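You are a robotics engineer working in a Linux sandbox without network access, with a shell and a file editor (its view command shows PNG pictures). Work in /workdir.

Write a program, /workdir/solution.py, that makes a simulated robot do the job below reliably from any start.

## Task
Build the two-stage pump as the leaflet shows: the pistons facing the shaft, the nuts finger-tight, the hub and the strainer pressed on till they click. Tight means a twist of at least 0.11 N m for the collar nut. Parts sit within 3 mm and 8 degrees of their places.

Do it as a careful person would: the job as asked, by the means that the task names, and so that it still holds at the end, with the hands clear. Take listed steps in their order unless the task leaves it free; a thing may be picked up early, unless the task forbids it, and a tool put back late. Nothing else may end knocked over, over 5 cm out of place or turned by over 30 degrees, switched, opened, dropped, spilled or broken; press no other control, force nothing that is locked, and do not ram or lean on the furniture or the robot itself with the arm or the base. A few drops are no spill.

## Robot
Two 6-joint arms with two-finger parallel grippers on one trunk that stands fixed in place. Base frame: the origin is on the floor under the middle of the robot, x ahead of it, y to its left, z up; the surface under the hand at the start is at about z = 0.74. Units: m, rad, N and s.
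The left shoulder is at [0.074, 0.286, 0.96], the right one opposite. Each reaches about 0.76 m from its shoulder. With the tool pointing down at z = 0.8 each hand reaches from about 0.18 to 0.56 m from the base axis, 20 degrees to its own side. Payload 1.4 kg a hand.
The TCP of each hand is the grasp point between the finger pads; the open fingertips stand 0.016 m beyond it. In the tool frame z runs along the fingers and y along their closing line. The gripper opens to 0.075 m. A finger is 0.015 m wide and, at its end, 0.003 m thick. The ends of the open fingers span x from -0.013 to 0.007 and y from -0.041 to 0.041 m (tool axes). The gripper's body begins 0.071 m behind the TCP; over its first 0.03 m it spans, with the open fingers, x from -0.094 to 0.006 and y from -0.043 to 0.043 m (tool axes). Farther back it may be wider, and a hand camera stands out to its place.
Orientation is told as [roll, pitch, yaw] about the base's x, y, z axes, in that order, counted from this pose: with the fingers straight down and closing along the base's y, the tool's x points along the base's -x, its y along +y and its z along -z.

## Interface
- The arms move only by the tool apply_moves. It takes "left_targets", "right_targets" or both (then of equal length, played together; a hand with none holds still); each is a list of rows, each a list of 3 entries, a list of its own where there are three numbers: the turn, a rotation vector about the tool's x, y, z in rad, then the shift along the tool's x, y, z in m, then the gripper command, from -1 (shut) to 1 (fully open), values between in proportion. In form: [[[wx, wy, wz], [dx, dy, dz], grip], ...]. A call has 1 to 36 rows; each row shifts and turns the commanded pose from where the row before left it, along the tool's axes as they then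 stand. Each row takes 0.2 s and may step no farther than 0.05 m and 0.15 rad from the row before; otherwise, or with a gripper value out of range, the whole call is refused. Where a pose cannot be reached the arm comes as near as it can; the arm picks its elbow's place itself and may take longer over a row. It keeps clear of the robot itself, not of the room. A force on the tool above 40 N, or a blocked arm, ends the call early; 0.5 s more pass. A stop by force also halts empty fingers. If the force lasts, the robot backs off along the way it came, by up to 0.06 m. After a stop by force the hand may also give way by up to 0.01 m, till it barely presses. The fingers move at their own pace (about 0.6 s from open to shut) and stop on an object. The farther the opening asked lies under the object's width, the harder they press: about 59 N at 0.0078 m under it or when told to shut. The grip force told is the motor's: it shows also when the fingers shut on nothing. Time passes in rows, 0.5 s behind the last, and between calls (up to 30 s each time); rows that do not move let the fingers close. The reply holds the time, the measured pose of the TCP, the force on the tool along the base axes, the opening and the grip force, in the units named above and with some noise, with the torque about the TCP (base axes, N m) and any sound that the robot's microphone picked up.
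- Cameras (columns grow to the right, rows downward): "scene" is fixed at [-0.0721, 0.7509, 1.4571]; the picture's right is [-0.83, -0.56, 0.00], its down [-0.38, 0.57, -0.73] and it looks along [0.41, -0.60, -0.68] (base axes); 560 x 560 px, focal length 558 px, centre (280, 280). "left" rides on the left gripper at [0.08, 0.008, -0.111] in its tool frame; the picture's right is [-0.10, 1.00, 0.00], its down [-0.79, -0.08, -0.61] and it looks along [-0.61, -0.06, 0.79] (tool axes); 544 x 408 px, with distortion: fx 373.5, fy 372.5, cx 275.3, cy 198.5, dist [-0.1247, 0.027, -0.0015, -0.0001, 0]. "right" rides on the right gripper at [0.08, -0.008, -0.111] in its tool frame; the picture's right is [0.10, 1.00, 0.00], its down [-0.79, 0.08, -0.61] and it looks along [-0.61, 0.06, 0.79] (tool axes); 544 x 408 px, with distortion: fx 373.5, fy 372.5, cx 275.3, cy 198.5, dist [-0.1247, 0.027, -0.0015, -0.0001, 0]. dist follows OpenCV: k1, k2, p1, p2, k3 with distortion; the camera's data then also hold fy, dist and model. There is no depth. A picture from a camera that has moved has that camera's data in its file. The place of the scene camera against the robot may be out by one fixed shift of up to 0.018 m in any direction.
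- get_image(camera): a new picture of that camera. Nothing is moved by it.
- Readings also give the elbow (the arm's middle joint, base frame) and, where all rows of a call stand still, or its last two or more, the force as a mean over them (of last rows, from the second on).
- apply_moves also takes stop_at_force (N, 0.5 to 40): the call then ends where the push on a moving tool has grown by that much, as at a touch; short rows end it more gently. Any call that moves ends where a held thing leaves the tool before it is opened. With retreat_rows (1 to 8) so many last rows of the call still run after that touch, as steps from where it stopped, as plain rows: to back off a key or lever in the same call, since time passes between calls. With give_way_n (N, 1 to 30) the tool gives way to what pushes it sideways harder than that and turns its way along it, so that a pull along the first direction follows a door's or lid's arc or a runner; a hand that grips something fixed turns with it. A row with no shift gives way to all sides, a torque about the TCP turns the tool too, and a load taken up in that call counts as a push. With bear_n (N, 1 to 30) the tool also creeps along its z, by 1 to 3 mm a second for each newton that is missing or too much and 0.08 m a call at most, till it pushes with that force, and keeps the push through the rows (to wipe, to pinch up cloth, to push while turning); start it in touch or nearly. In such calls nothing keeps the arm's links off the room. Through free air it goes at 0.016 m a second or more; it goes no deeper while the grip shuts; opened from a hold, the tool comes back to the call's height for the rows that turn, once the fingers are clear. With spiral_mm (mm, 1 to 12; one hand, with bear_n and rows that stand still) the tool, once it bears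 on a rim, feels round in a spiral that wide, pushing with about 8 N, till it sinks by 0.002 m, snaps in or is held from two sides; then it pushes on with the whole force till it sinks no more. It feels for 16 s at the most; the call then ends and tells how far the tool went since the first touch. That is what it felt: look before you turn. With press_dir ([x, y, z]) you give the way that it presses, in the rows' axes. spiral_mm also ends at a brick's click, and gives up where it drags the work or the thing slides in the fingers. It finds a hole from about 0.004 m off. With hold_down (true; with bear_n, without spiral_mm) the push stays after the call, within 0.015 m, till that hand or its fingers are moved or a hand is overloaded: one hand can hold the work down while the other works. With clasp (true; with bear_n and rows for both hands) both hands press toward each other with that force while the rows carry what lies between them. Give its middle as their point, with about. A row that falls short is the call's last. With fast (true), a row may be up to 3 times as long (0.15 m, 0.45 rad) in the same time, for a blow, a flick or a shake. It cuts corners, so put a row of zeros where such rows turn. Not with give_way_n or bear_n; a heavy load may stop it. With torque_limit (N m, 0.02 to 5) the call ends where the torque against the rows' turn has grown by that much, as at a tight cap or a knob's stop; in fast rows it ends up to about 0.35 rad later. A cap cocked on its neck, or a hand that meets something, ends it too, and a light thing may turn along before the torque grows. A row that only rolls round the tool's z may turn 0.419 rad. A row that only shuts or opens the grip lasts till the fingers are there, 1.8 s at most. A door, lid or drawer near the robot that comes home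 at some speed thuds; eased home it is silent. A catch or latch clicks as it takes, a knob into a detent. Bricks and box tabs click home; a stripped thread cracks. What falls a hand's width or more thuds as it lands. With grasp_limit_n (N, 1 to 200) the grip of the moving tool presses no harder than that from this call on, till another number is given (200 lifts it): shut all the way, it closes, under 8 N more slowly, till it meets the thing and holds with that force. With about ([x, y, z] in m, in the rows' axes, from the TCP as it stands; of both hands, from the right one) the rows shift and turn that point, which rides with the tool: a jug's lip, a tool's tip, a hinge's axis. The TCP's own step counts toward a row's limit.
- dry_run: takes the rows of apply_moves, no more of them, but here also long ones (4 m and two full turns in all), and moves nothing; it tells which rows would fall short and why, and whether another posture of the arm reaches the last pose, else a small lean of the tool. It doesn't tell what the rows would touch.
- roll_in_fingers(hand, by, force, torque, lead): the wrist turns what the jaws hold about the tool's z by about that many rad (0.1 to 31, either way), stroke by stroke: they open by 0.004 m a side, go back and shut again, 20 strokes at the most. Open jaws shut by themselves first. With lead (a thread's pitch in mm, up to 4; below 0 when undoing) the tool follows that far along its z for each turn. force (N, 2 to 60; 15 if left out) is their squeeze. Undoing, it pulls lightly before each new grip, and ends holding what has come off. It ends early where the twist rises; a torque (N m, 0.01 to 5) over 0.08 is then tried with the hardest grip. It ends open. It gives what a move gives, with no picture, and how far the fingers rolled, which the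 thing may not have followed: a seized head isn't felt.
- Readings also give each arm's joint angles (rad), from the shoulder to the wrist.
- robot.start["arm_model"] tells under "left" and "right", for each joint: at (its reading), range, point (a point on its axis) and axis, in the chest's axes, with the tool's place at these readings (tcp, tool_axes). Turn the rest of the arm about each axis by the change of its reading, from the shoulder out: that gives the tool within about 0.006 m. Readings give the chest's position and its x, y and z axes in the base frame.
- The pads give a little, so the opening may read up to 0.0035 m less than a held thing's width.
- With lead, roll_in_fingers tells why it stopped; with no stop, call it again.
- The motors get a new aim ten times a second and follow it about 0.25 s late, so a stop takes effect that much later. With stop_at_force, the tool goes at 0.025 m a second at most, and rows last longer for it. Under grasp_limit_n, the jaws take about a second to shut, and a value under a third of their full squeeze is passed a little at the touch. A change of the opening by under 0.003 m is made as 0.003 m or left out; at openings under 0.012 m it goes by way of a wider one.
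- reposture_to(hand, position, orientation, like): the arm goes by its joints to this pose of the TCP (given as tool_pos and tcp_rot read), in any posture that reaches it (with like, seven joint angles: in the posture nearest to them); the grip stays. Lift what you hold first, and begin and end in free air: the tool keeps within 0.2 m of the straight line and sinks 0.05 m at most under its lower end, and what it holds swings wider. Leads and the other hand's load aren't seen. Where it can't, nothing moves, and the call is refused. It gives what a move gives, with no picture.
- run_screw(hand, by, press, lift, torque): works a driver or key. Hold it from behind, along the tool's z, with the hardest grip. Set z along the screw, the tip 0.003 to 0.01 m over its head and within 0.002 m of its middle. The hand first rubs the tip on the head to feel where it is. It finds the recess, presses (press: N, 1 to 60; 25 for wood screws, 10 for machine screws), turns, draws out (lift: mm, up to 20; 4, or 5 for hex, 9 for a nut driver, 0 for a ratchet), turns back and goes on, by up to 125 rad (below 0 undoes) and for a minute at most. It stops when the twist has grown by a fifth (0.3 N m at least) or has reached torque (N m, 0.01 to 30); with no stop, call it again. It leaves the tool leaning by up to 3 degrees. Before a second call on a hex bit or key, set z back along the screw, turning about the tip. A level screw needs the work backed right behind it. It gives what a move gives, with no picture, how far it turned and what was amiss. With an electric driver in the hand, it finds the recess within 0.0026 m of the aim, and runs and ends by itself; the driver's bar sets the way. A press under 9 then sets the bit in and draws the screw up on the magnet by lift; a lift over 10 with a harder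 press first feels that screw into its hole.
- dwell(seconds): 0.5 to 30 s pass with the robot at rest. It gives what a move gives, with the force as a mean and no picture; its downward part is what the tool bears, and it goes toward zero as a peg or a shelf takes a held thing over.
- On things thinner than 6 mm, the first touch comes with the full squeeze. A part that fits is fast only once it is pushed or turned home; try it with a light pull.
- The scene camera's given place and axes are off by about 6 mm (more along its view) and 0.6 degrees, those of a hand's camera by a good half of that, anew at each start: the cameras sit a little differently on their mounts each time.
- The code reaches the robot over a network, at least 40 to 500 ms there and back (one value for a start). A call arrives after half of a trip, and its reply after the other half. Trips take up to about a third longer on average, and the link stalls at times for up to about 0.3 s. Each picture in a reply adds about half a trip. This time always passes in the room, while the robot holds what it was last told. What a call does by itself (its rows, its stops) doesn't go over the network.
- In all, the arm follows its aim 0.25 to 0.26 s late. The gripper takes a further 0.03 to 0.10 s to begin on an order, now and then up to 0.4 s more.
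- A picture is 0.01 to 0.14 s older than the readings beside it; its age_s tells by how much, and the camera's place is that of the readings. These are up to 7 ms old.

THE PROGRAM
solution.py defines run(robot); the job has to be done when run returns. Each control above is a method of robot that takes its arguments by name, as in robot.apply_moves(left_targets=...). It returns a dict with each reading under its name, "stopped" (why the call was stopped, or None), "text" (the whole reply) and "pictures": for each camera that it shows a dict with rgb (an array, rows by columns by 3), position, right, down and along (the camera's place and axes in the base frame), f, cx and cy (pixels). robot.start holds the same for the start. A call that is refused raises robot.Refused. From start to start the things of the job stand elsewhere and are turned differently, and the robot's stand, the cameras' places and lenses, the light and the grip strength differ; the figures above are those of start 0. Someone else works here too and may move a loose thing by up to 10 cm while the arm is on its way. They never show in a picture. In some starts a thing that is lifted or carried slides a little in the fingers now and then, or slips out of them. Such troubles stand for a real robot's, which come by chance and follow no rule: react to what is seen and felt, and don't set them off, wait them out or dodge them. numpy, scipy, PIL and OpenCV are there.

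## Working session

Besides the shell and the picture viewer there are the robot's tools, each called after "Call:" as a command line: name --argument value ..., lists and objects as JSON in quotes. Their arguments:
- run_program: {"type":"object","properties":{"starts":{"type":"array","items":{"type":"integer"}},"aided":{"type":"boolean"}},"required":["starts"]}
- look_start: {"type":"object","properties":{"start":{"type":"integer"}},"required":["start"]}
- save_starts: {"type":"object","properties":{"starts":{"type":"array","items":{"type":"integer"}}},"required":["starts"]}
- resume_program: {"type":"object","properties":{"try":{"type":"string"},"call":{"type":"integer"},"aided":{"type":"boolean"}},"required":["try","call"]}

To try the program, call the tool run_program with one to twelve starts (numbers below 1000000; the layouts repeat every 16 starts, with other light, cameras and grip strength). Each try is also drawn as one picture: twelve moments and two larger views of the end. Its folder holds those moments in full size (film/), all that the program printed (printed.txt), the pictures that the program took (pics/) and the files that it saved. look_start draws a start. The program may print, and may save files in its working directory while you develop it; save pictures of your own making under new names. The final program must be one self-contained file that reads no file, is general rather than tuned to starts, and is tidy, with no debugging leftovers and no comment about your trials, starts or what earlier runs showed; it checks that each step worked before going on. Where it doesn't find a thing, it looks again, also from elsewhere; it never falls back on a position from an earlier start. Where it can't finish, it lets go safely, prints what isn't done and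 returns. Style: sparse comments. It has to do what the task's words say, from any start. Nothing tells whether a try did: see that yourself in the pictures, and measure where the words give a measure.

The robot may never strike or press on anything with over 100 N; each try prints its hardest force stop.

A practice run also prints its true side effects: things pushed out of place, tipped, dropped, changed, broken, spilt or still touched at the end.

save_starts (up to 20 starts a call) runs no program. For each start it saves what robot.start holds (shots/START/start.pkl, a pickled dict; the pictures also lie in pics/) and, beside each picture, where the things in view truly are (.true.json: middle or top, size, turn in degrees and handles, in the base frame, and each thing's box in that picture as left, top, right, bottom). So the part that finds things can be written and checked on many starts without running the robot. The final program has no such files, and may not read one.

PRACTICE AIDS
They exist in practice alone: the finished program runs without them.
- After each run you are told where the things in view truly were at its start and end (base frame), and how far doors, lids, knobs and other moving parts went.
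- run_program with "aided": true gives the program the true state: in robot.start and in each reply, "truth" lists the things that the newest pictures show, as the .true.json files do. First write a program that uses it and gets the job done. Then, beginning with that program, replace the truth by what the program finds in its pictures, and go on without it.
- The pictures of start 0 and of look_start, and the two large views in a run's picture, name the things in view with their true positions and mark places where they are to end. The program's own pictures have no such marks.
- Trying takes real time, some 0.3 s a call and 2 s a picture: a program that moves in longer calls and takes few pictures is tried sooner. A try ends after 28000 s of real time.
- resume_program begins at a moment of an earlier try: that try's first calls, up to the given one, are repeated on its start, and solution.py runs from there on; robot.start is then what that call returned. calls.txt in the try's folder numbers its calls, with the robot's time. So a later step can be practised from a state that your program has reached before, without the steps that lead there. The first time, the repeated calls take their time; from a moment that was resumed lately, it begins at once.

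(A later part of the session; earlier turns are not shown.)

```bash
cd /workdir && cat src/75_handle.py src/80_job.py
```

```text
# ---------------------------------------------------------------- taking, setting down and fitting one part

def squash(tool, middle, share):
    """How rubber gives way between the fingers."""
    about = frame(middle, tool[:3, :3])
    return about @ np.diag([1 + share / 2, 1 - share, 1, 1]) @ inv(about)


class Handler:
    def __init__(self, survey, planner):
        self.survey, self.planner, self.scene, self.arms = survey, planner, survey.scene, survey.arms

    def see_part(self, arm, view, part, spread):
        """Fits a resting part; what it seems to be off in height is put down to the arm."""
        others = self.survey.nearby(arm, view, [part])
        fit = refit(view, part.kind, part.pose, others, spread)
        note("  part", fit.quality, fit.weakest, fit.count, fit.state * 1e3)  #dbg
        show(view, "part", [(view, part.kind.shape, fit.move @ part.pose, others)])  #dbg
        if fit.quality < 0.33 - glare(part.kind, not part.upright) / 2:
            return False
        upright, part.pose = part.upright, fit.move @ part.pose
        if part.kind is PLATE:
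            spin_plate(view, part, others)
        if upright:
            part.pose = shifted(part.pose, -Z * fit.state[2])
            arm.offset = frame(-Z * fit.state[2]) @ arm.offset
        return True

    def see_held(self, arm, view, loose=False):
        """Fits the part in the fingers, where it may have slid."""
        part, kind, pose = arm.load, arm.load.kind, view.tool @ arm.hold
        axis = pose[:3, 2]
        across = unit(np.cross(view.tool[:3, 1], axis))
        about = frame(carry(view.tool, Z * 0.01), np.c_[across, np.cross(axis, across), axis])
        others, spin, fits = self.survey.nearby(arm, view, [part]), 2 if kind.period else 0, []
        for share in (0, 0.04, 0.08) if kind is SPIDER else (0,):
            sights = [(view, kind.shape, squash(view.tool, carry(pose, kind.shape.middle), share) @ pose, others)]
            fits.append((Fit(sights, about, sizes((1.2, 0.4, 1.2), (0.3, 0.8, spin)), (5, 3, 2)), sights))
        note("  squash", [pair[0].quality for pair in fits]) if kind is SPIDER else 0  #dbg
        fit, sights = max(fits, key=lambda pair: pair[0].quality)
        sigma = sizes((3, 2, 3), (15, 5, 8)) if loose else sizes((3, 0.5, 4), (0.5, 6, 2 * spin))
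        wide = best_fit(sights, about, sigma, (10, 6, 3, 2), scatter(sigma, 24 if loose or fit.quality < 0.4 else 4))
        note("  held", fit.quality, fit.count, fit.state * 1e3, "wide", wide.quality, wide.state * 1e3)  #dbg
        if wide.quality > fit.quality + 0.04:
            fit = wide
        part.pose = fit.move @ pose
        if kind is PLATE:
            part.pose = Fit([(view, PLATE_HOLES, part.pose, others + [(PLATE_BOSS, part.pose)])], part.pose,
                            sizes(0, (0, 0, 2)), (5, 3, 2)).move @ part.pose
        show(view, "held", [(view, kind.shape, part.pose, others)])  #dbg
        if fit.quality < 0.25:
            raise Trouble(f"the {kind.name} isn't seen in the hand")
        arm.hold = inv(view.tool) @ part.pose

    def see_fitted(self, arm, view, part):
        """Follows a fitted part, which may lean and turn in its play."""
        kind, others = part.kind, self.survey.nearby(arm, view, [part])
        if kind is SHAFT and not self.scene.fitted(ECCENTRIC):
            poses = [part.pose @ flat(yaw=k * kind.period) for k in range(10)]
            scores = 0.6 * part.spins + spin_scores(view, kind.shape, poses, others)
            note("  throw", scores - scores.max())  #dbg
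            part.pose, part.spins = poses[scores.argmax()], np.roll(scores, -scores.argmax())
        sigma = sizes(0.3, (0.7, 0.7, 4 if kind.period else 0))
        starts = [sizes(0, (0, 0, turn)) for turn in ((0, 9, -9, 18) if kind in (IDLER, HUB) else (0,))]
        if kind is NUT:
            sigma = sizes((0.3, 0.3, 4), (0, 0, 20))
            starts = [sizes((0, 0, drop), (0, 0, turn)) for drop in (0, -2.5) for turn in (0, 20, -20)]
        fit = best_fit([(view, kind.shape, part.pose, others)], part.pose, sigma, (6, 3, 2), starts)
        note("  fitted", kind.name, fit.quality, fit.count, fit.state * 1e3, untwist(inv(self.scene.pump) @ fit.move @ part.pose) * 1e3)  #dbg
        show(view, "fitted", [(view, kind.shape, fit.move @ part.pose, others)])  #dbg
        if fit.quality > 0.3:
            part.pose = fit.move @ part.pose
        return fit.quality > 0.3

    def approach(self, plan):
        """Looks at the part from above; tells whether the plan still holds."""
        arm, part, scene = plan.arm, plan.part, self.scene
        relief, pose = scene.relief(), part.pose @ plan.grasp.pose
        self.survey.make_way(arm, relief)
        height = max(relief.rise(pose[None], hand_cloud(SPAN), MARGIN)[0] + 0.015, 0.045)
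        arm.travel(shifted(pose, Z * height), relief, plan.grasp.opening + 0.03)
        view = arm.look()
        self.survey.locate(arm, view)
        seen = take_stock(view, scene, close=True)
        show(view, "stock", [(view, *other.solid, ()) for other in scene.loose()])  #dbg
        note("  seen", [other.kind.name for other in seen], gaps((part.pose @ plan.grasp.pose)[None], pose[None])[0] * 1e3)  #dbg
        if part not in scene.parts or part not in seen and not self.see_part(arm, view, part, 5):
            part.belief *= part in seen
            scene.sort_out()
            self.survey.search(part.kind, part.middle)
            return False
        cost = pose_costs(arm, part.kind, part.pose[None], [plan.grasp], scene.relief([part]))[0, 0]
        moved = gaps((part.pose @ plan.grasp.pose)[None], pose[None])[0]
        return cost < plan.cost + 0.8 and norm(moved[:3]) < 0.02 and norm(moved[3:]) < 0.25

    def grab(self, plan):
        arm, part, grasp = plan.arm, plan.part, plan.grasp
        pose = part.pose @ grasp.pose
        arm.failures.append(pose)
        height = max(self.scene.relief().rise(pose[None], hand_cloud(grasp.opening), 8)[0], 0) + 5 * MM
        arm.grip = grip_for(grasp.opening)
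        arm.nudge(shifted(pose, Z * height))
        for _ in range(2):
            if not self.see_part(arm, arm.look(), part, 2.5):
                raise Trouble(f"the {part.kind.name} isn't where it was")
            pose = part.pose @ grasp.pose
            far = norm(arm.gap(pose)[:2]) > 4 * MM
            arm.settle(shifted(pose, Z * height), MM, 3)
            if not far:
                break
        if arm.sink(pose) > 2.5 * MM:
            raise Trouble(f"the fingers meet something by the {part.kind.name}")
        hold = inv(arm.pose) @ part.pose
        arm.shut(6 if part.kind is SPIDER else 200)
        note("  closed", arm.opening * 1e3, grasp.width * 1e3, untwist(hold @ grasp.pose) * 1e3, arm.force)  #dbg
        if not -6 * MM < arm.opening - grasp.width < 3 * MM or arm.opening < 1.5 * MM:
            arm.open(grasp.opening)
            raise Trouble(f"the fingers miss the {part.kind.name}")
        hold[1, 3] = inv(grasp.pose)[1, 3]
        arm.take(part, hold, grasp.opening)
        arm.shift(Z * 0.012)
        arm.check_load()
        self.see_held(arm, arm.look(), loose=grasp.price > 0.9)
        arm.failures.pop()

    def release(self, arm):
        part = arm.load
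        arm.relax()
        part.pose = arm.pose @ arm.hold
        arm.open(arm.passing)
        arm.load = None
        rise = Relief([carry(part.pose, part.kind.skin)]).rise(arm.pose[None], arm.cloud(), 8)[0]
        arm.rise(max(rise, 0) + 8 * MM)

    def set_down(self, arm, goal):
        part, relief = arm.load, self.scene.relief([arm.load])
        arm.travel(shifted(goal, Z * 0.015) @ inv(arm.hold), relief)
        self.see_held(arm, arm.look())
        arm.settle(shifted(goal, Z * 0.008) @ inv(arm.hold), 2 * MM)
        arm.press(4, 0.014)
        arm.check_load()
        note("  down", self.height(arm, goal) * 1e3)  #dbg
        self.release(arm)
        part.pose = shifted(goal, (part.pose[:3, 3] - goal[:3, 3]) * [1, 1, 0])
        part.belief, part.range, part.spins = 5.0, 0.3, 0.0
        self.scene.sort_out()
        if not part.upright:
            self.doubt(part)

    def doubt(self, part):
        """Notes that a part may have rolled on since it was let go."""
        part.belief = 0.9
        self.scene.astray.add(part.kind)
        self.scene.sort_out()

    def let_go(self, arm):
        """Lowers what the arm holds onto whatever is under it."""
        part = arm.load
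        for _ in range(2):
            arm.press(4, 0.08)
        self.release(arm)
        self.doubt(part)

    def put_aside(self, arm, seat=None):
        """Sets down what the arm holds, upright if it can."""
        part, planner = arm.load, self.planner
        plan = seat and seat.kind is part.kind and planner.place(arm, *planner.stages(part, seat))
        plan = plan or planner.place(arm, *planner.stands(part))
        plan = plan or planner.place(arm, *planner.stands(part, tilt_of(arm.pose @ arm.hold)))
        if plan:
            self.set_down(arm, plan.goal)
        else:
            self.let_go(arm)

    def fetch(self, seat, parts=None):
        """Ends with a part held so that it can go to the seat. Given parts are only stood where that is easy."""
        for _ in range(10):
            if not self.scene.loose(seat.kind):
                self.survey.search(seat.kind, self.scene.pump[:3, 3])
            plan = self.planner.choose(seat, parts or self.scene.loose(seat.kind), not parts)
            arm, part = plan.arm, plan.part
            note(part.kind.name, arm.side, plan.cost, plan.final, "tool", (part.pose @ plan.grasp.pose)[2, :2] / -DEG, part.middle, plan.grasp.width * 1e3)  #dbg
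            if not self.approach(plan):
                if parts and part not in self.scene.parts:
                    return None
                continue
            self.grab(plan)
            direct = plan.final and self.planner.place(arm, seat.goals, leeway=seat.leeway)
            if direct:
                return direct
            planned = not plan.final and self.planner.place(arm, plan.goal[None])
            if planned and planned.cost < plan.cost:
                self.set_down(arm, plan.goal)
            else:
                self.put_aside(arm, seat)
            if parts and part in parts and part.upright:
                return None
        raise Trouble(f"the {seat.kind.name} can't be taken")

    @staticmethod
    def height(arm, goal):
        return (arm.pose @ arm.hold)[2, 3] - goal[2, 3] + max(arm.force[2], 0) / RIGIDITY

    def sight(self, arm, seat):
        """Sees pump, held part and seat anew; gives the goal."""
        arm.check_load()
        view = arm.look()
        self.survey.locate(arm, view)
        self.see_held(arm, view)
        if seat.anchor:
            before = seat.anchor.pose
            self.see_fitted(arm, view, seat.anchor)
            seat.follow(seat.anchor.pose @ inv(before))
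        return seat.nearest(arm.load.pose)

    def align(self, arm, seat, height, within):
        """Brings the held part over its seat, by what the camera sees of both."""
        for _ in range(3):
            goal = self.sight(arm, seat)
            gap = gaps(shifted(goal, Z * height)[None], (arm.pose @ arm.hold)[None])[0]
            note("  align", gap * 1e3)  #dbg
            if norm(gap[:2]) < within and norm(gap[3:]) < 25 * within:
                break
            arm.settle(shifted(goal, Z * height) @ inv(arm.hold), 0.7 * within, 4)
            if norm(gap[:2]) < 2 * within and norm(gap[3:]) < 50 * within:
                break
        return goal

    def lower(self, arm, goal, short):
        """Presses lightly for as long as the part sinks; tells whether it has come near enough to the goal."""
        before = np.inf
        while before - 1.5 * MM > (height := self.height(arm, goal)) > short + 2.5 * MM:
            before = height
            arm.press(6, height)
            arm.check_load()
            note("  press", self.height(arm, goal) * 1e3, gaps(goal[None], (arm.pose @ arm.hold)[None])[0] * 1e3, arm.force, sounds(arm))  #dbg
        return height <= short + 2.5 * MM

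    def insert(self, arm, seat, goal):
        """Lowers the held part till it bears on its seat; gives the goal."""
        part, relief = arm.load, self.scene.relief([arm.load])
        height = max(relief.rise(goal[None], part.kind.cloud, 4)[0], seat.mouth) + 7 * MM
        arm.travel(shifted(goal, Z * height) @ inv(arm.hold), relief)
        goal, height = self.align(arm, seat, height, 1.2 * MM), seat.mouth + 3 * MM
        arm.sink(shifted(goal, Z * height) @ inv(arm.hold))
        for attempt in range(4):
            height = max(height, self.height(arm, goal))
            goal = self.align(arm, seat, height, 0.5 * MM)
            if self.lower(arm, goal, seat.short):
                return goal
            arm.press(8, spiral_mm=2 + attempt)
            note("  spiral", self.height(arm, goal) * 1e3, arm.force, sounds(arm))  #dbg
            if self.lower(arm, goal, seat.short):
                return goal
            height = self.height(arm, goal) + 3 * MM
            arm.relax()
            arm.shift(Z * 4 * MM)
        raise Trouble(f"the {part.kind.name} doesn't go into its place")

    def push(self, part, width, force):
        """Pushes a fitted part home with the fingertips `width` apart; gives the arm that did."""
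        top, others = part.kind.height / MM, self.scene.relief([part])
        grasps = [grasp for pitch in PITCHES for grasp in Grip(width, top, top + 8, slack=0).grasps(turns(15), pitch * DEG)]
        poses, plans = part.pose @ poses_of(grasps), []
        for arm in self.arms:
            cost = pose_costs(arm, part.kind, part.pose[None], grasps, others)[0] + 0.3 * norm(gaps(poses, arm.pose[None]))
            plans.append(Plan(cost.min(), arm, part, grasps[cost.argmin()], poses[cost.argmin()]))
        if not (plan := cheapest(plans)):
            raise Failure(f"no hand has room to push the {part.kind.name} home")
        arm, relief, above = plan.arm, self.scene.relief(), shifted(plan.goal, Z * 0.012)
        self.survey.make_way(arm, relief)
        arm.travel(above, relief, width * MM)
        self.survey.locate(arm, arm.look())
        arm.settle(above, MM, 3)
        arm.press(force, 0.012)
        height = max(arm.force[2], 0) / RIGIDITY - arm.gap(plan.goal)[2]
        note("  pushed", height * 1e3, arm.force, sounds(arm))  #dbg
        arm.relax()
        arm.rise(0.015)
        if height > 2.5 * MM:
            raise Trouble(f"the {part.kind.name} isn't home")
        return arm

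    def inspect(self, part, arm):
        """Looks at a fitted part, from elsewhere if need be; tells whether it has stayed in its place."""
        survey, relief = self.survey, self.scene.relief()
        rise = max(relief.rise(arm.aim[None], hand_cloud(SPAN), 6)[0] + 5 * MM, 0)
        arm.travel(shifted(arm.aim, Z * rise), relief, SPAN)
        for yaw in (None, 0, 50, -50):
            if view := arm.look() if yaw is None else survey.peek(arm, part.middle, yaw, 0.91):
                survey.locate(arm, view)
                if self.see_fitted(arm, view, part):
                    return True
        self.scene.lose(part)
        survey.search(part.kind, part.middle)
        return False

    def recover(self):
        """Frees the hands after a mishap."""
        for arm in self.arms:
            part = arm.load
            if part and arm.holding:
                self.put_aside(arm)
            elif part:
                arm.load, part.pose = None, arm.pose @ arm.hold
                self.scene.lose(part)
                arm.rise(0.05)
                self.survey.search(part.kind, part.middle)
            rise = self.scene.relief().rise(arm.pose[None], arm.cloud(), MARGIN)[0]
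            if rise > 0:
                arm.rise(rise + HEADROOM)
# ---------------------------------------------------------------- the leaflet's steps

STEPS = [IDLER, SHAFT, PLATE, ECCENTRIC, PISTON, PISTON, PISTON, CARRIER, NUT, NUT, NUT,
         BEARING, SPACER, HUB, STRAINER, SPIDER]
SNAPPING = (HUB, STRAINER)
PUSHES = {BEARING: (22, 12), SPIDER: (8, 14), HUB: (22, 30), STRAINER: (12, 30)}  # fingertips' span (mm), force (N)


class Job:
    def __init__(self, robot):
        self.arms = [Arm(robot, side) for side in ("left", "right")]
        self.scene = Scene()
        self.survey = Survey(self.arms, self.scene)
        self.planner = Planner(self.arms, self.scene)
        self.handler = Handler(self.survey, self.planner)
        self.done, self.placed, self.mishaps = 0, None, (Trouble, robot.Refused)

    def persist(self, action, *arguments):
        """Runs an action, and again after each mishap."""
        for _ in range(6):
            try:
                self.handler.recover()
                return action(*arguments)
            except self.mishaps as trouble:
                print(f"Trying again: {trouble}.")
                note("TROUBLE", trouble)  #dbg
                reason = trouble
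        raise Failure(reason)

    def seat(self, kind):
        on, fitted = self.scene.on_pump, self.scene.fitted
        if kind is IDLER:
            return Seat(kind, [on(0, -30, 21, yaw) for yaw in turns(30)], 15)
        if kind is SHAFT:
            mesh = 18 * DEG - yaw_of(inv(self.scene.pump) @ fitted(IDLER)[0].pose)
            return Seat(kind, [on(0, 0, 21, mesh + yaw) for yaw in turns(36)], 15, anchor=fitted(IDLER)[0])
        if kind is PLATE:
            return Seat(kind, [on(0, 0, 45.8)], 49.4)
        shaft = (fitted(SHAFT) + [Part(SHAFT, on(z=21))])[0]
        if kind is ECCENTRIC:
            return Seat(kind, [shaft.pose @ flat(1.5 * MM, 0, 42.6 * MM, yaw) for yaw in turns(36)], 13, anchor=shaft)
        if kind is PISTON:
            angle = STUDS[::-1][len(fitted(kind))]
            return Seat(kind, [on(*polar(STUD_RING, angle), 52.8, angle)], 42.4)
        if kind is CARRIER:
            return Seat(kind, [on(0, 0, 78.7, yaw) for yaw in turns(120)], 17)
        if kind is NUT:
            angle = STUDS[::-1][len(fitted(kind))]
            return Seat(kind, [on(*polar(STUD_RING, angle), 86, yaw) for yaw in turns(15)], 9, 6)
        if kind is STRAINER:
            return Seat(kind, [on(-88, 0, 32.6, yaw) for yaw in turns(15)], 13, 6)
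        if kind is SPIDER:
            hub = (fitted(HUB) + [Part(HUB, on(z=107))])[0]
            return Seat(kind, [hub.pose @ flat(0, 0, 13 * MM, yaw) for yaw in turns(60)], 12, 5, 5, hub)
        level, *travel = {BEARING: (65.3, 22.6, 7, 9), SPACER: (76.2, 11.5), HUB: (86, 14, 6)}[kind]
        return Seat(kind, [shaft.pose @ flat(0, 0, level * MM, yaw) for yaw in turns(15)], *travel, anchor=shaft)

    def gather(self, part):
        if part in self.scene.loose():
            self.handler.fetch(self.seat(part.kind), [part])

    def start_thread(self, arm, goal):
        """Turns the nut, still pressed on its stud, as far as the hand easily goes; gives its pose."""
        steps = [-Z * k * NOTCH for k in range(1, 5)]
        cost = pose_costs(arm, NUT, np.array([turned(arm.pose @ arm.hold, step) for step in steps]),
                          [Grasp(inv(arm.hold), 0.013, 0.021)], self.scene.relief([arm.load]))[:, 0]
        aims = [turned(arm.aim, step, goal[:3, 3]) for step, able in zip(steps, np.cumprod(cost < 6)) if able]
        if aims:
            arm.move(aims, torque_limit=TIGHT)
        return flat(*goal[:2, 3], goal[2, 3] + self.handler.height(arm, goal), yaw_of(arm.pose @ arm.hold))

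    def install(self, kind):
        """Puts a part in its place; gives it and the arm that did."""
        handler, seat = self.handler, self.seat(kind)
        plan = handler.fetch(seat)
        arm, part = plan.arm, plan.part
        arm.heard = ""
        goal = handler.insert(arm, seat, plan.goal)
        if kind is NUT:
            goal = self.start_thread(arm, goal)
        for force in (28, 30, 30) if kind in SNAPPING else () if kind is NUT else (10,):
            arm.press(force, 0.01 * (kind in SNAPPING))
            note("  home", handler.height(arm, goal) * 1e3, arm.force, sounds(arm))  #dbg
            if arm.clicked:
                break
        handler.release(arm)
        part.pose, part.fitted = goal, True
        self.scene.astray.clear()
        self.scene.sort_out()
        return part, arm

    def step(self, kind):
        """Fits one part; after a mishap it goes on from where things stand."""
        handler = self.handler
        if not (self.placed and self.placed[0].fitted and handler.inspect(*self.placed)):
            self.placed = self.install(kind)
        part, arm = self.placed
        if kind is NUT:
            Spanner(handler, part, self.scene.on_pump(z=86)[2, 3]).tighten()
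        else:
            if kind in PUSHES and not (kind in SNAPPING and arm.clicked):
                arm = handler.push(part, *PUSHES[kind])
            if not handler.inspect(part, arm):
                raise Trouble(f"the {kind.name} isn't in its place")
        self.done, self.placed = self.done + 1, None

    def build(self):
        self.survey.calibrate()
        self.survey.find_parts()
        for part in list(self.planner.shut_in()):
            self.persist(self.gather, part)
        for kind in STEPS:
            self.persist(self.step, kind)

    def clear_off(self):
        """Lets go of everything and takes both hands away from the work."""
        for arm in self.arms:
            for way in (self.handler.put_aside, self.handler.let_go):
                if arm.load and arm.holding:
                    with contextlib.suppress(*self.mishaps):
                        way(arm)
            arm.load = None
        for arm in self.arms:
            for relief in [self.survey.cover()] + ([self.scene.relief()] if self.scene.parts else []):
                with contextlib.suppress(*self.mishaps):
                    self.survey.park(arm, relief)


def run(robot):
    job = Job(robot)
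    job = dbg_start(job)  #dbg
    try:
        job.build()
        print("The pump is built.")
    except (Failure, Trouble, robot.Refused) as reason:
        print(f"Stopped: {reason}. Not done: {', '.join(kind.name for kind in STEPS[job.done:])}.")
    finally:
        job.clear_off()
```

```bash
cd /workdir && cat src/70_survey.py src/77_nuts.py src/30_chain.py
```

```text
# ---------------------------------------------------------------- looking around

def heading_of(arm, point):
    away = np.asarray(point)[:2] - arm.chain.shoulder[:2]
    return math.atan2(away[1], away[0])


def gaze(arm, point, height, rotation):
    """The tool pose at that height from which the camera sees the point beside the fingertips."""
    ray, eye = rotation @ [-0.42, 0, 0.91], rotation @ arm.mount[:3, 3]
    return frame(point - ray * (point[2] - height - eye[2]) / ray[2] - eye, rotation)


def leaning(heading, yaw, outward, sideways=0.0):
    return rot(Z * heading) @ rot([sideways, -outward, 0]) @ rot(Z * yaw) @ DOWN


def scan_for_pump(view):
    """Likely poses of the pump housing, the best first."""
    offsets = np.mgrid[-0.16:0.16:0.004, -0.2:0.2:0.004].reshape(2, -1).T
    found, layers = [], view.layers()
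    for yaw in np.arange(-20, 21, 5) * DEG:
        pose = flat(0.45, 0.04, TABLE, yaw)
        _, points, _, normals, _ = (column[::4] for column in view.edges(HOUSING, pose))
        pixels = view.pixels(points + np.pad(offsets, ((0, 0), (0, 1)))[:, None])
        cell = np.clip(np.round(pixels), 0, np.array(view.rgb.shape[1::-1]) - 1).astype(int)
        score = (layers[layer_of(normals), cell[..., 1], cell[..., 0]] * view.shows(pixels)).mean(1)
        for _ in range(3):
            k = score.argmax()
            found.append((score[k], shifted(pose, np.r_[offsets[k], 0])))
            score[norm(offsets - offsets[k]) < 0.015] = -1
    return [pose for _, pose in sorted(found, key=lambda pair: -pair[0])[:10]]


class Survey:
    """Finds the pump, measures both arms against it, and finds the parts."""

    def __init__(self, arms, scene):
        self.arms, self.scene, self.views, self.round = arms, scene, [], 0
        self.blanket = Relief([slab(0.1, 0.7, -0.7, 0.7, 0.86), slab(0.66, 0.9, -0.7, 0.7, 0.95),
                               slab(0.71, 0.9, -0.7, 0.7, 1.05)], scene.ground)

    def cover(self):
        """Heights that also clear the parts whose places aren't known."""
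        return self.blanket if self.scene.pump is None else Relief(self.scene.skins(()), self.blanket)

    def park(self, arm, relief):
        heading = math.copysign(55 * DEG, arm.chain.shoulder[1])
        pose = frame(np.r_[arm.chain.shoulder[:2] + polar(0.27, heading), 0.96], leaning(heading, 0, 0.1))
        if norm(arm.pose[:3, 3] - pose[:3, 3]) > 0.03:
            arm.travel(pose, relief)

    def make_way(self, arm, relief):
        for other in self.arms:
            if other is not arm:
                self.park(other, relief)

    def visit(self, arm, pose):
        """The view from a tool pose, or None if the arm can't get there."""
        for known in (False, True)[:1 + bool(self.scene.parts)]:
            with contextlib.suppress(Trouble):
                relief = self.scene.relief() if known else self.cover()
                self.make_way(arm, relief)
                arm.travel(pose, relief)
                return arm.look()
        return None

    def peek(self, arm, point, yaw, height, outward=0.0, sideways=0.0):
        poses = np.array([gaze(arm, point, height, leaning(heading_of(arm, point), yaw * DEG, outward + more, sideways))
                          for more in np.arange(0, 0.5, 0.05)])
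        able = np.flatnonzero(arm.chain.solve(poses)[1] > 0.05)
        return self.visit(arm, poses[able[0]]) if len(able) else None

    def measure_camera(self, arm):
        views = [arm.look()]
        for width in (0.04, 0.015):
            arm.open(width)
            views.append(arm.look())
        quality = arm.find_mount(views)
        note("mount", arm.side, quality, untwist(inv(arm.told_mount) @ arm.mount) * 1e3)  #dbg
        arm.open(0)
        arm.sight = arm.look()

    def first_sight(self, arm, view):
        """Fits the pump while the arm's errors are still unknown."""
        fits = []
        for pose in scan_for_pump(view):
            about = pose @ frame(Z * 0.03)
            fit = best_fit([(view, HOUSING, pose, ())], about, sizes(20, 4), (12, 8, 5, 3, 2), scatter(sizes(4, 3), 4), 0.55)
            fits.append((fit.quality, fit.move @ pose))
            if fit.quality > 0.55:
                break
        quality, pose = max(fits, key=lambda pair: pair[0])
        note("first sight", arm.side, quality, untwist(pose))  #dbg
        if quality < 0.47:
            return False
        if self.scene.pump is None:
            self.scene.pump = flat(*pose[:2, 3], TABLE, yaw_of(pose))
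        fit = Fit([(view, HOUSING, pose, ())], frame(view.tool[:3, 3]), sizes(10, 3), (3, 2))
        arm.chain.learn(view.joints, view.reading, self.scene.pump @ inv(fit.move @ pose) @ view.tool, fit.info)
        return True

    def measure_arm(self, arm):
        rounds = [(0, 0.96, 0.15, 0), (-45, 0.89, 0.45, 0.1), (-90, 0.95, 0.1, -0.12), (-50, 0.9, -0.1, 0.12),
                  (-5, 0.89, 0.4, -0.12), (40, 0.97, 0.35, 0.15), (90, 0.9, 0.2, -0.05), (35, 0.9, 0.0, -0.12)]
        for stance in rounds:
            view = self.peek(arm, np.r_[(0.45, 0.04) if self.scene.pump is None else self.scene.pump[:2, 3], 0.78], *stance)
            if not view:
                continue
            self.views.append(view)
            if not arm.chain.sightings:
                self.first_sight(arm, view)
                continue
            fit = best_fit([(view, HOUSING, self.scene.pump, ())], frame(view.tool[:3, 3]), sizes(10, 2),
                           (12, 8, 5, 3, 2), scatter(sizes(3, 1), 8), 0.55)
            note("pump", arm.side, fit.quality, fit.state * 1e3)  #dbg
            if fit.quality > 0.45:
                arm.adjust(view, fit)
        if len(arm.chain.sightings) < 4:
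            raise Failure("the pump housing can't be found")

    def centre_on_robot(self):
        """Moves the pump in the model to where it leaves the shoulders at their given places."""
        given = np.array([arm.chain.shoulder for arm in self.arms])
        found = np.array([carry(arm.chain.base, arm.chain.shoulder) for arm in self.arms])
        turn = wrap(math.atan2(*np.diff(given, axis=0)[0, 1::-1]) - math.atan2(*np.diff(found, axis=0)[0, 1::-1]))
        move = flat(*given.mean(0)[:2], 0, turn) @ flat(*-found.mean(0)[:2])
        self.scene.pump = move @ self.scene.pump
        for arm in self.arms:
            arm.chain.rebase(move)
            arm.offset = np.eye(4)

    def worth(self, view, spots):
        """How well a view shows each of the spots."""
        rays = view.pose[:3, 3] - spots
        seen = view.shows(view.pixels(spots + 0.02 * np.array([X, Y, -X, -Y, 2 * Z])[:, None])).all(0)
        seen &= view.clear(spots, [(HOUSING, self.scene.pump)])
        return seen * np.minimum(1, (0.31 / norm(rays)) ** 2 * unit(rays)[:, 2] / 0.8) * (norm(rays) < 0.4)

    def viewpoints(self, spots, need):
        """Arms and tool poses that show each of the spots as well as it needs."""
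        options, worth = [], []
        for arm in self.arms:
            poses = np.array([frame(np.r_[arm.chain.shoulder[:2] + polar(radius, heading), 0.91],
                                    leaning(heading, yaw * DEG, outward))
                              for heading in (np.arange(-90, 91, 15) + 6 * self.round % 15) * DEG
                              for radius in (0.2, 0.27, 0.34, 0.41, 0.48)
                              for yaw in np.arange(-80, 81, 40) + 17 * self.round % 40 - 17 for outward in (-0.25, 0, 0.25)])
            view = copy.copy(arm.sight)
            for pose in poses[(self.blanket.rise(poses, hand_cloud(0), MARGIN) < -0.01) & (strain(arm, poses) < 0.9)]:
                view.pose = pose @ arm.mount
                options.append((arm, pose))
                worth.append(self.worth(view, spots))
        worth, chosen = np.array(worth), []
        while (gain := np.minimum(worth, need).sum(1)).max() > 0.012 * len(spots):
            chosen.append(options[gain.argmax()])
            need = np.maximum(need - worth[gain.argmax()], 0)
            worth[gain.argmax()] = 0
        note("views", len(chosen), need.mean(), (need > 0.3).mean())  #dbg
        return sorted(chosen, key=lambda option: -heading_of(option[0], option[1][:, 3]) * option[0].chain.shoulder[1])

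    def locate(self, arm, view, shift=3, turn=1):
        """Corrects the tool's pose by the pump, if the view shows enough of it."""
        scene = self.scene
        marks = [(HOUSING, scene.pump)] + [part.solid for kind in (PLATE, CARRIER) for part in scene.fitted(kind)]
        if not view.shows(view.pixels(carry(scene.pump, HOUSING.points[::20]))).mean() > 0.15:
            return False
        others = self.nearby(arm, view)
        sights = [(view, shape, pose, [other for other in others if other[1] is not pose]) for shape, pose in marks]
        sigma = sizes(shift, turn)
        fit = best_fit(sights, frame(view.tool[:3, 3]), sigma, (9, 4, 2), scatter(sigma * 0.6, 4), 0.5)
        note("  pump", fit.quality, fit.count, fit.state * 1e3, fit.spread * 1e3)  #dbg
        found = fit.quality > 0.42 and fit.weakest > 0.25 and fit.count > 60
        if found:
            arm.adjust(view, fit)
        show(view, "pump", sights)  #dbg
        return found

    def nearby(self, arm, view, without=()):
        """The solids that may hide something in this arm's view."""
        held = [(arm.load.kind.shape, view.tool @ arm.hold)] if arm.load and arm.load not in without else []
        return held + [solid for solid in self.scene.solids([arm.load, *without])
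                       if norm(solid[1][:2, 3] - view.tool[:2, 3]) < 0.16 + solid[0].radius]

    def tour(self, spots, need, done):
        """Looks over the spots till `done()` says that it is enough."""
        chosen = self.viewpoints(spots, need)
        self.round += 1
        for arm in sorted(self.arms, key=lambda arm: -sum(owner is arm for owner, _ in chosen)):
            for pose in (pose for owner, pose in chosen if owner is arm and not done()):
                if view := self.visit(arm, pose):
                    self.locate(arm, view)
                    take_stock(view, self.scene)
                    show(view, "stock", [(view, *part.solid, ()) for part in self.scene.loose()])  #dbg
        return done()

    def spots(self, centre=(0.44, 0.03), span=(0.24, 0.53)):
        grid = np.mgrid[-span[0]:span[0]:0.025, -span[1]:span[1]:0.025].reshape(2, -1).T + centre
        grid = grid[np.array([self.scene.in_reach(spot) for spot in grid])]
        return np.c_[grid, self.scene.floor.heights[self.scene.floor.cells(grid)] + 0.012]

    def find_parts(self):
        scene, spots = self.scene, self.spots()
        need = np.full(len(spots), 0.75)
        while self.views:
            view = self.views.pop()
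            view.arm.place(view)
            if len(self.views) % 2 and self.locate(view.arm, view):
                take_stock(view, scene)
                need = np.maximum(need - self.worth(view, spots) * 0.7, 0)
        for attempt in range(3):
            scene.astray = set(scene.missing() if attempt > 1 else ())
            if self.tour(spots, need, lambda: not scene.missing()):
                break
            note("missing", [kind.name for kind in scene.missing()])  #dbg
            need = np.full(len(spots), 0.9)
        corners = carry(scene.pump, HOUSING.hull)[:, :2]
        scene.patch = ConvexHull(np.vstack([corners] + [part.middle[:2] for part in scene.parts])).equations

    def search(self, kind, place):
        """Looks for a part that has gone: first around its last place, then everywhere."""
        def done():
            return kind not in self.scene.missing()

        self.scene.astray.add(kind)
        note("SEARCH", kind.name, place)  #dbg
        for spots in (self.spots(place[:2], (0.08, 0.08)), self.spots(place[:2], (0.15, 0.15)), self.spots(), self.spots()):
            if done() or len(spots) and self.tour(spots, np.full(len(spots), 1.3), done):
                return
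        if not self.scene.loose(kind):
            raise Failure(f"no {kind.name} can be found")

    def calibrate(self):
        for arm in self.arms:
            self.park(arm, self.blanket)
            self.measure_camera(arm)
        for arm in self.arms:
            self.measure_arm(arm)
        for _ in range(3):
            self.centre_on_robot()
        self.scene.sort_out()
        note("pump at", untwist(self.scene.pump), [arm.chain.errors * 1e3 for arm in self.arms])  #dbg
# ---------------------------------------------------------------- running a nut down its stud

THREAD, TIGHT, NOTCH = 1.25 * MM, 0.22, 15 * DEG
STROKES = [NUT.grips[0].grasps([30 * DEG], pitch * DEG)[0] for pitch in PITCHES + [-12]]


class Spanner:
    """Turns a nut with the fingers, in strokes about the stud. Angles count clockwise from a stroke's beginning."""

    def __init__(self, handler, nut, level):
        self.handler, self.nut, self.level = handler, nut, level
        others, options = handler.scene.relief([nut]), []
        places = np.array([nut.pose @ flat(yaw=-k * NOTCH) for k in range(24)])
        for arm in handler.arms:
            cost = pose_costs(arm, NUT, places, STROKES, others)
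            for notches, price in ((12, 0.0), (8, 0.3), (4, 1.2)):
                worst = np.max([np.roll(cost, -k, 0) for k in range(notches + 1)], 0) + price
                options.append((worst.min(), arm, notches, *np.unravel_index(worst.argmin(), worst.shape)))
        cost, self.arm, notches, first, grasp = min(options, key=lambda option: option[0])
        if cost == np.inf:
            raise Failure("no hand has room to turn the nut")
        self.sweep, self.grasp, self.yaw = notches * NOTCH, STROKES[grasp], yaw_of(places[first])
        self.angle, self.bias = -first % 4 * NOTCH, np.zeros(3)
        note("spanner", self.arm.side, cost, notches * 15, "pitch", self.grasp.pose[2, 0] / -DEG)  #dbg

    @property
    def height(self):
        return self.nut.pose[2, 3] - self.level

    def tool(self, angle, sunk=0.0):
        x, y, z = self.nut.pose[:3, 3]
        return flat(x, y, max(z - sunk, self.level), self.yaw - angle) @ self.grasp.pose

    def see(self):
        view = self.arm.look()
        self.handler.survey.locate(self.arm, view)
        if not self.handler.see_fitted(self.arm, view, self.nut):
            raise Trouble("the nut isn't seen on its stud")

    def reach(self):
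        arm, relief = self.arm, self.handler.scene.relief()
        self.handler.survey.make_way(arm, relief)
        arm.travel(shifted(self.tool(self.angle), Z * 0.017), relief, self.grasp.opening)
        self.see()
        arm.settle(shifted(self.tool(self.angle), Z * 0.014), MM, 3)
        if arm.sink(self.tool(self.angle), MM) > 3 * MM:
            raise Trouble("the fingers meet something by the nut")
        self.bias = (arm.aim[:3, 3] - arm.pose[:3, 3]) / 2

    def arc(self, start, end, step, sunk=0.0):
        count = int(abs(end - start) / step) + 1
        return [shifted(self.tool(angle, sunk), self.bias) for angle in np.linspace(start, end, count + 1)[1:]]

    def spin(self, turn):
        """Quick strokes, each with a light push, while the nut is still well above its seat."""
        aims, grips = [self.arm.aim], []
        for stroke in range(max(int(turn / self.sweep), 1)):
            sunk = THREAD * (stroke + 1) * self.sweep / math.tau
            fore, back = self.arc(self.angle, self.sweep, 0.425, sunk + 0.5 * MM), self.arc(self.sweep, 0, 0.425, sunk)
            aims += aims[-1:] + fore + 2 * fore[-1:] + back
            grips += [-1] * (len(fore) + 2) + [grip_for(self.grasp.opening)] * (len(back) + 1)
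            self.angle = 0.0
        if not self.arm.move(aims[1:], grips, fast=True):
            raise Trouble("the nut doesn't run freely")
        self.bias += self.arm.gap(self.tool(0, sunk))[:3] / 2

    def pull(self):
        """A slow stroke; tells how far it went before the twist stopped it."""
        arm, start = self.arm, self.angle
        fore = [arm.aim] + self.arc(start, self.sweep, 0.14)
        arm.move(fore, [-1] * len(fore), torque_limit=TIGHT)
        self.angle = self.sweep / 2 + yaw_of(self.tool(self.sweep / 2) @ inv(arm.pose))
        note("  pull", start / DEG, self.angle / DEG, arm.opening * 1e3, np.array(arm.reply[arm.side + "_wrist_torque"]), arm.force, arm.reply["stopped"], sounds(arm))  #dbg
        return self.angle - start if "torque" in (arm.reply["stopped"] or "") else np.inf

    def regrip(self):
        start, self.angle = self.angle, wrap(self.angle, 60 * DEG)
        back = [self.arm.aim] + self.arc(start, self.angle, 0.425)
        self.arm.move(back, [grip_for(self.grasp.opening)] * len(back), fast=True)
        self.bias += self.arm.gap(self.tool(self.angle))[:3] / 2

    def finish(self):
        """Slow strokes till the twist stops two in a row, the second one at once."""
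        before = np.inf
        for _ in range(int(3 * math.tau / self.sweep) + 4):
            went = self.pull()
            if before < np.inf and went < 12 * DEG:
                return True
            before = went
            if self.angle > self.sweep - 20 * DEG:
                self.regrip()
        return False

    def tighten(self):
        self.reach()
        for _ in range(8):
            if self.height < 2.4 * MM:
                break
            self.spin(min((self.height - 1.6 * MM) / THREAD, 2) * math.tau)
            self.see()
            note("  spun", self.height * 1e3, self.bias * 1e3, self.arm.reply["time_s"])  #dbg
        tight = self.finish()
        self.arm.open(self.grasp.opening)
        self.see()
        self.arm.shift(Z * 0.017)
        note("  tight", tight, self.height * 1e3)  #dbg
        if not tight or self.height > 3 * MM:
            raise Trouble("the nut isn't tight on the carrier")
# ---------------------------------------------------------------- kinematics

DOWN = np.diag([-1.0, 1.0, -1.0])
JOINTS = [0, 1, 3, 4, 5, 6]
HAND_CORNERS = np.array([(x, y * side, z) for x, y, z in ((88, 0, -124), (0, 42, 0), (0, 53, -53), (-83, 54, -67))
                         for side in (1, -1)]) * MM


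def read_pose(reply, side):
    return frame(reply[side + "_tool_pos"], Rotation.from_euler("xyz", reply[side + "_tcp_rot"]).as_matrix() @ DOWN)


def gaps(goals, poses):
    """Shifts and turns, in the outer axes, that take each pose to its goal."""
    turns = goals[:, :3, :3] @ poses[:, :3, :3].transpose(0, 2, 1)
    return np.c_[goals[:, :3, 3] - poses[:, :3, 3], Rotation.from_matrix(turns).as_rotvec()]


def trunk_gaps(readings):
    """How far the hand's corners stay beside and above the trunk's plate, and off the shoulders."""
    x, y, z = np.moveaxis(HAND_CORNERS @ readings[:, :3, :3].transpose(0, 2, 1) + readings[:, None, :3, 3], -1, 0)
    return np.maximum(x - 0.172, np.abs(y) - 0.451), z - 0.877, np.hypot(x - 0.06, np.abs(y) - 0.3) - 0.068


class Chain:
    """An arm's joints, and how the true tool lies off its readings (joint offsets, sag, base and tool)."""
    PRIOR = np.r_[[0.05] * 6, [0.04] * 4, [0.015, 0.015, 0.008], [0.02] * 3, [0.003] * 3, [0.015] * 3]

    def __init__(self, start, side):
        model = start["arm_model"][side]
        chest = frame(start["chest position"], Rotation.from_matrix(np.array(start["chest axes"]).T).as_matrix())
        self.at, self.range = np.array(model["at"])[JOINTS], np.array(model["range"])[JOINTS]
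        self.points = carry(chest, np.array(model["point"])[JOINTS])
        self.axes = unit(np.array(model["axis"])[JOINTS]) @ chest[:3, :3].T
        self.home = chest @ frame(model["tcp"], Rotation.from_matrix(np.array(model["tool_axes"]).T).as_matrix())
        self.screws = np.zeros((6, 4, 4))
        for screw, axis, point in zip(self.screws, self.axes, self.points):
            screw[:3, :3], screw[:3, 3] = np.cross(axis, -np.eye(3)), np.cross(point, axis)
        self.shoulder = np.r_[self.points[0, :2], self.points[1, 2]]
        self.range[2, 0] = 0.45
        self.sightings = []
        self.adopt(np.zeros(len(self.PRIOR)))

    def adopt(self, errors):
        self.errors = errors
        self.base = frame(self.shoulder) @ twist(errors[10:16]) @ frame(-self.shoulder)
        self.tool = twist(errors[16:])

    def nominal(self, joints):
        """Tool poses, Jacobians and the joints' places for rows of joint angles."""
        pose, axes, points = np.broadcast_to(np.eye(4), (len(joints), 4, 4)), [], []
        for k, screw in enumerate(self.screws):
            axes.append(pose[:, :3, :3] @ self.axes[k])
            points.append(pose[:, :3, :3] @ self.points[k] + pose[:, :3, 3])
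            angle = (joints[:, k] - self.at[k])[:, None, None]
            pose = pose @ (np.eye(4) + np.sin(angle) * screw + (1 - np.cos(angle)) * (screw @ screw))
        pose, axes, points = pose @ self.home, np.stack(axes, 1), np.stack(points, 1)
        jacobian = np.concatenate([np.cross(axes, pose[:, None, :3, 3] - points), axes], 2).transpose(0, 2, 1)
        return pose, jacobian, points

    def _bend(self, jacobian):
        return self.errors[:6] + np.pad(self.errors[6:10] * jacobian[:, 2, 1:5], ((0, 0), (1, 1)))

    def warp(self, joints):
        """The frames that turn tool readings at these joint angles into true poses."""
        pose, jacobian, _ = self.nominal(joints)
        return self.base @ self.nominal(joints + self._bend(jacobian))[0] @ np.linalg.inv(pose)

    def true(self, reading, joints):
        return self.warp(joints[None])[0] @ reading @ self.tool

    def reading(self, pose, joints):
        return inv(self.warp(joints[None])[0]) @ pose @ inv(self.tool)

    def solve(self, poses, near=None):
        """Joint angles for true tool poses, and how far (rad) each stays from the limits; below 0 if out of reach."""
        goals = inv(self.base) @ np.array(poses).reshape(-1, 4, 4) @ inv(self.tool)
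        if near is None:
            away = goals[:, :2, 3] - 0.08 * goals[:, :2, 2] + 0.043 * -goals[:, :2, 0] - self.shoulder[:2]
            heading = np.arctan2(away[:, 1], away[:, 0])
            spin = wrap(np.arctan2(-goals[:, 0, 1], goals[:, 1, 1]) - heading)
            joints = np.tile([0, 0.7, 1.3, 0.9, 1.57, 0], (len(goals), 1))
            joints[:, 0], joints[:, 5] = heading * self.axes[0, 2], spin * np.sign(self.axes[5, 2])
        else:
            joints = np.broadcast_to(near, (len(goals), 6)) + self.errors[:6]
        for _ in range(14):
            pose, jacobian, _ = self.nominal(joints)
            gap, across = gaps(goals, pose), jacobian.transpose(0, 2, 1)
            if np.abs(gap).max(initial=0) < 1e-5:
                break
            step = np.linalg.solve(across @ jacobian + 2e-5 * np.eye(6), across @ gap[..., None])[..., 0]
            joints = joints + step / np.maximum(1, np.abs(step).max(1, keepdims=True) / 0.45)
        joints = joints - self._bend(jacobian)
        room = np.minimum(joints - self.range[:, 0], self.range[:, 1] - joints).min(1) - 0.1
        beside, above, off = trunk_gaps(self.nominal(joints)[0])
        room = np.minimum(room, 8 * np.minimum(np.maximum(beside, above), off).min(1) + 0.04)
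        return joints, np.where(np.abs(gap).max(1) < 3e-4, room, -1.0)

    def learn(self, joints, reading, pose, info):
        """Adds a true tool pose seen in a picture and fits the errors anew."""
        cover = np.linalg.inv(info + np.diag([50.0] * 3 + [10.0] * 3) ** 2) + np.diag([4e-4] * 3 + [2e-3] * 3) ** 2
        self.sightings.append((joints, reading, pose, np.linalg.cholesky(np.linalg.inv(cover)).T))
        self._refit()

    def rebase(self, move):
        self.sightings = [(joints, reading, move @ pose, scale) for joints, reading, pose, scale in self.sightings]
        self.errors[10:16] = untwist(frame(-self.shoulder) @ move @ self.base @ frame(self.shoulder))
        self._refit()

    def _refit(self):
        joints, readings, poses, scales = (np.array(column) for column in zip(*self.sightings))

        def misses(errors):
            self.adopt(errors)
            return np.einsum("ijk,ik->ij", scales, gaps(poses, self.warp(joints) @ readings @ self.tool))

        errors = self.errors
        for _ in range(3):
            miss = misses(errors)
            weight = np.repeat(1 / (1 + (miss ** 2).sum(1) / 25), 6)
            slope = np.array([(miss - misses(errors + 1e-5 * axis)).ravel() * 1e5 for axis in np.eye(len(errors))])
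            normal = (slope * weight) @ slope.T + np.diag(self.PRIOR ** -2)
            errors = errors + np.linalg.solve(normal, (slope * weight) @ miss.ravel() - errors / self.PRIOR ** 2)
        self.adopt(errors)
```

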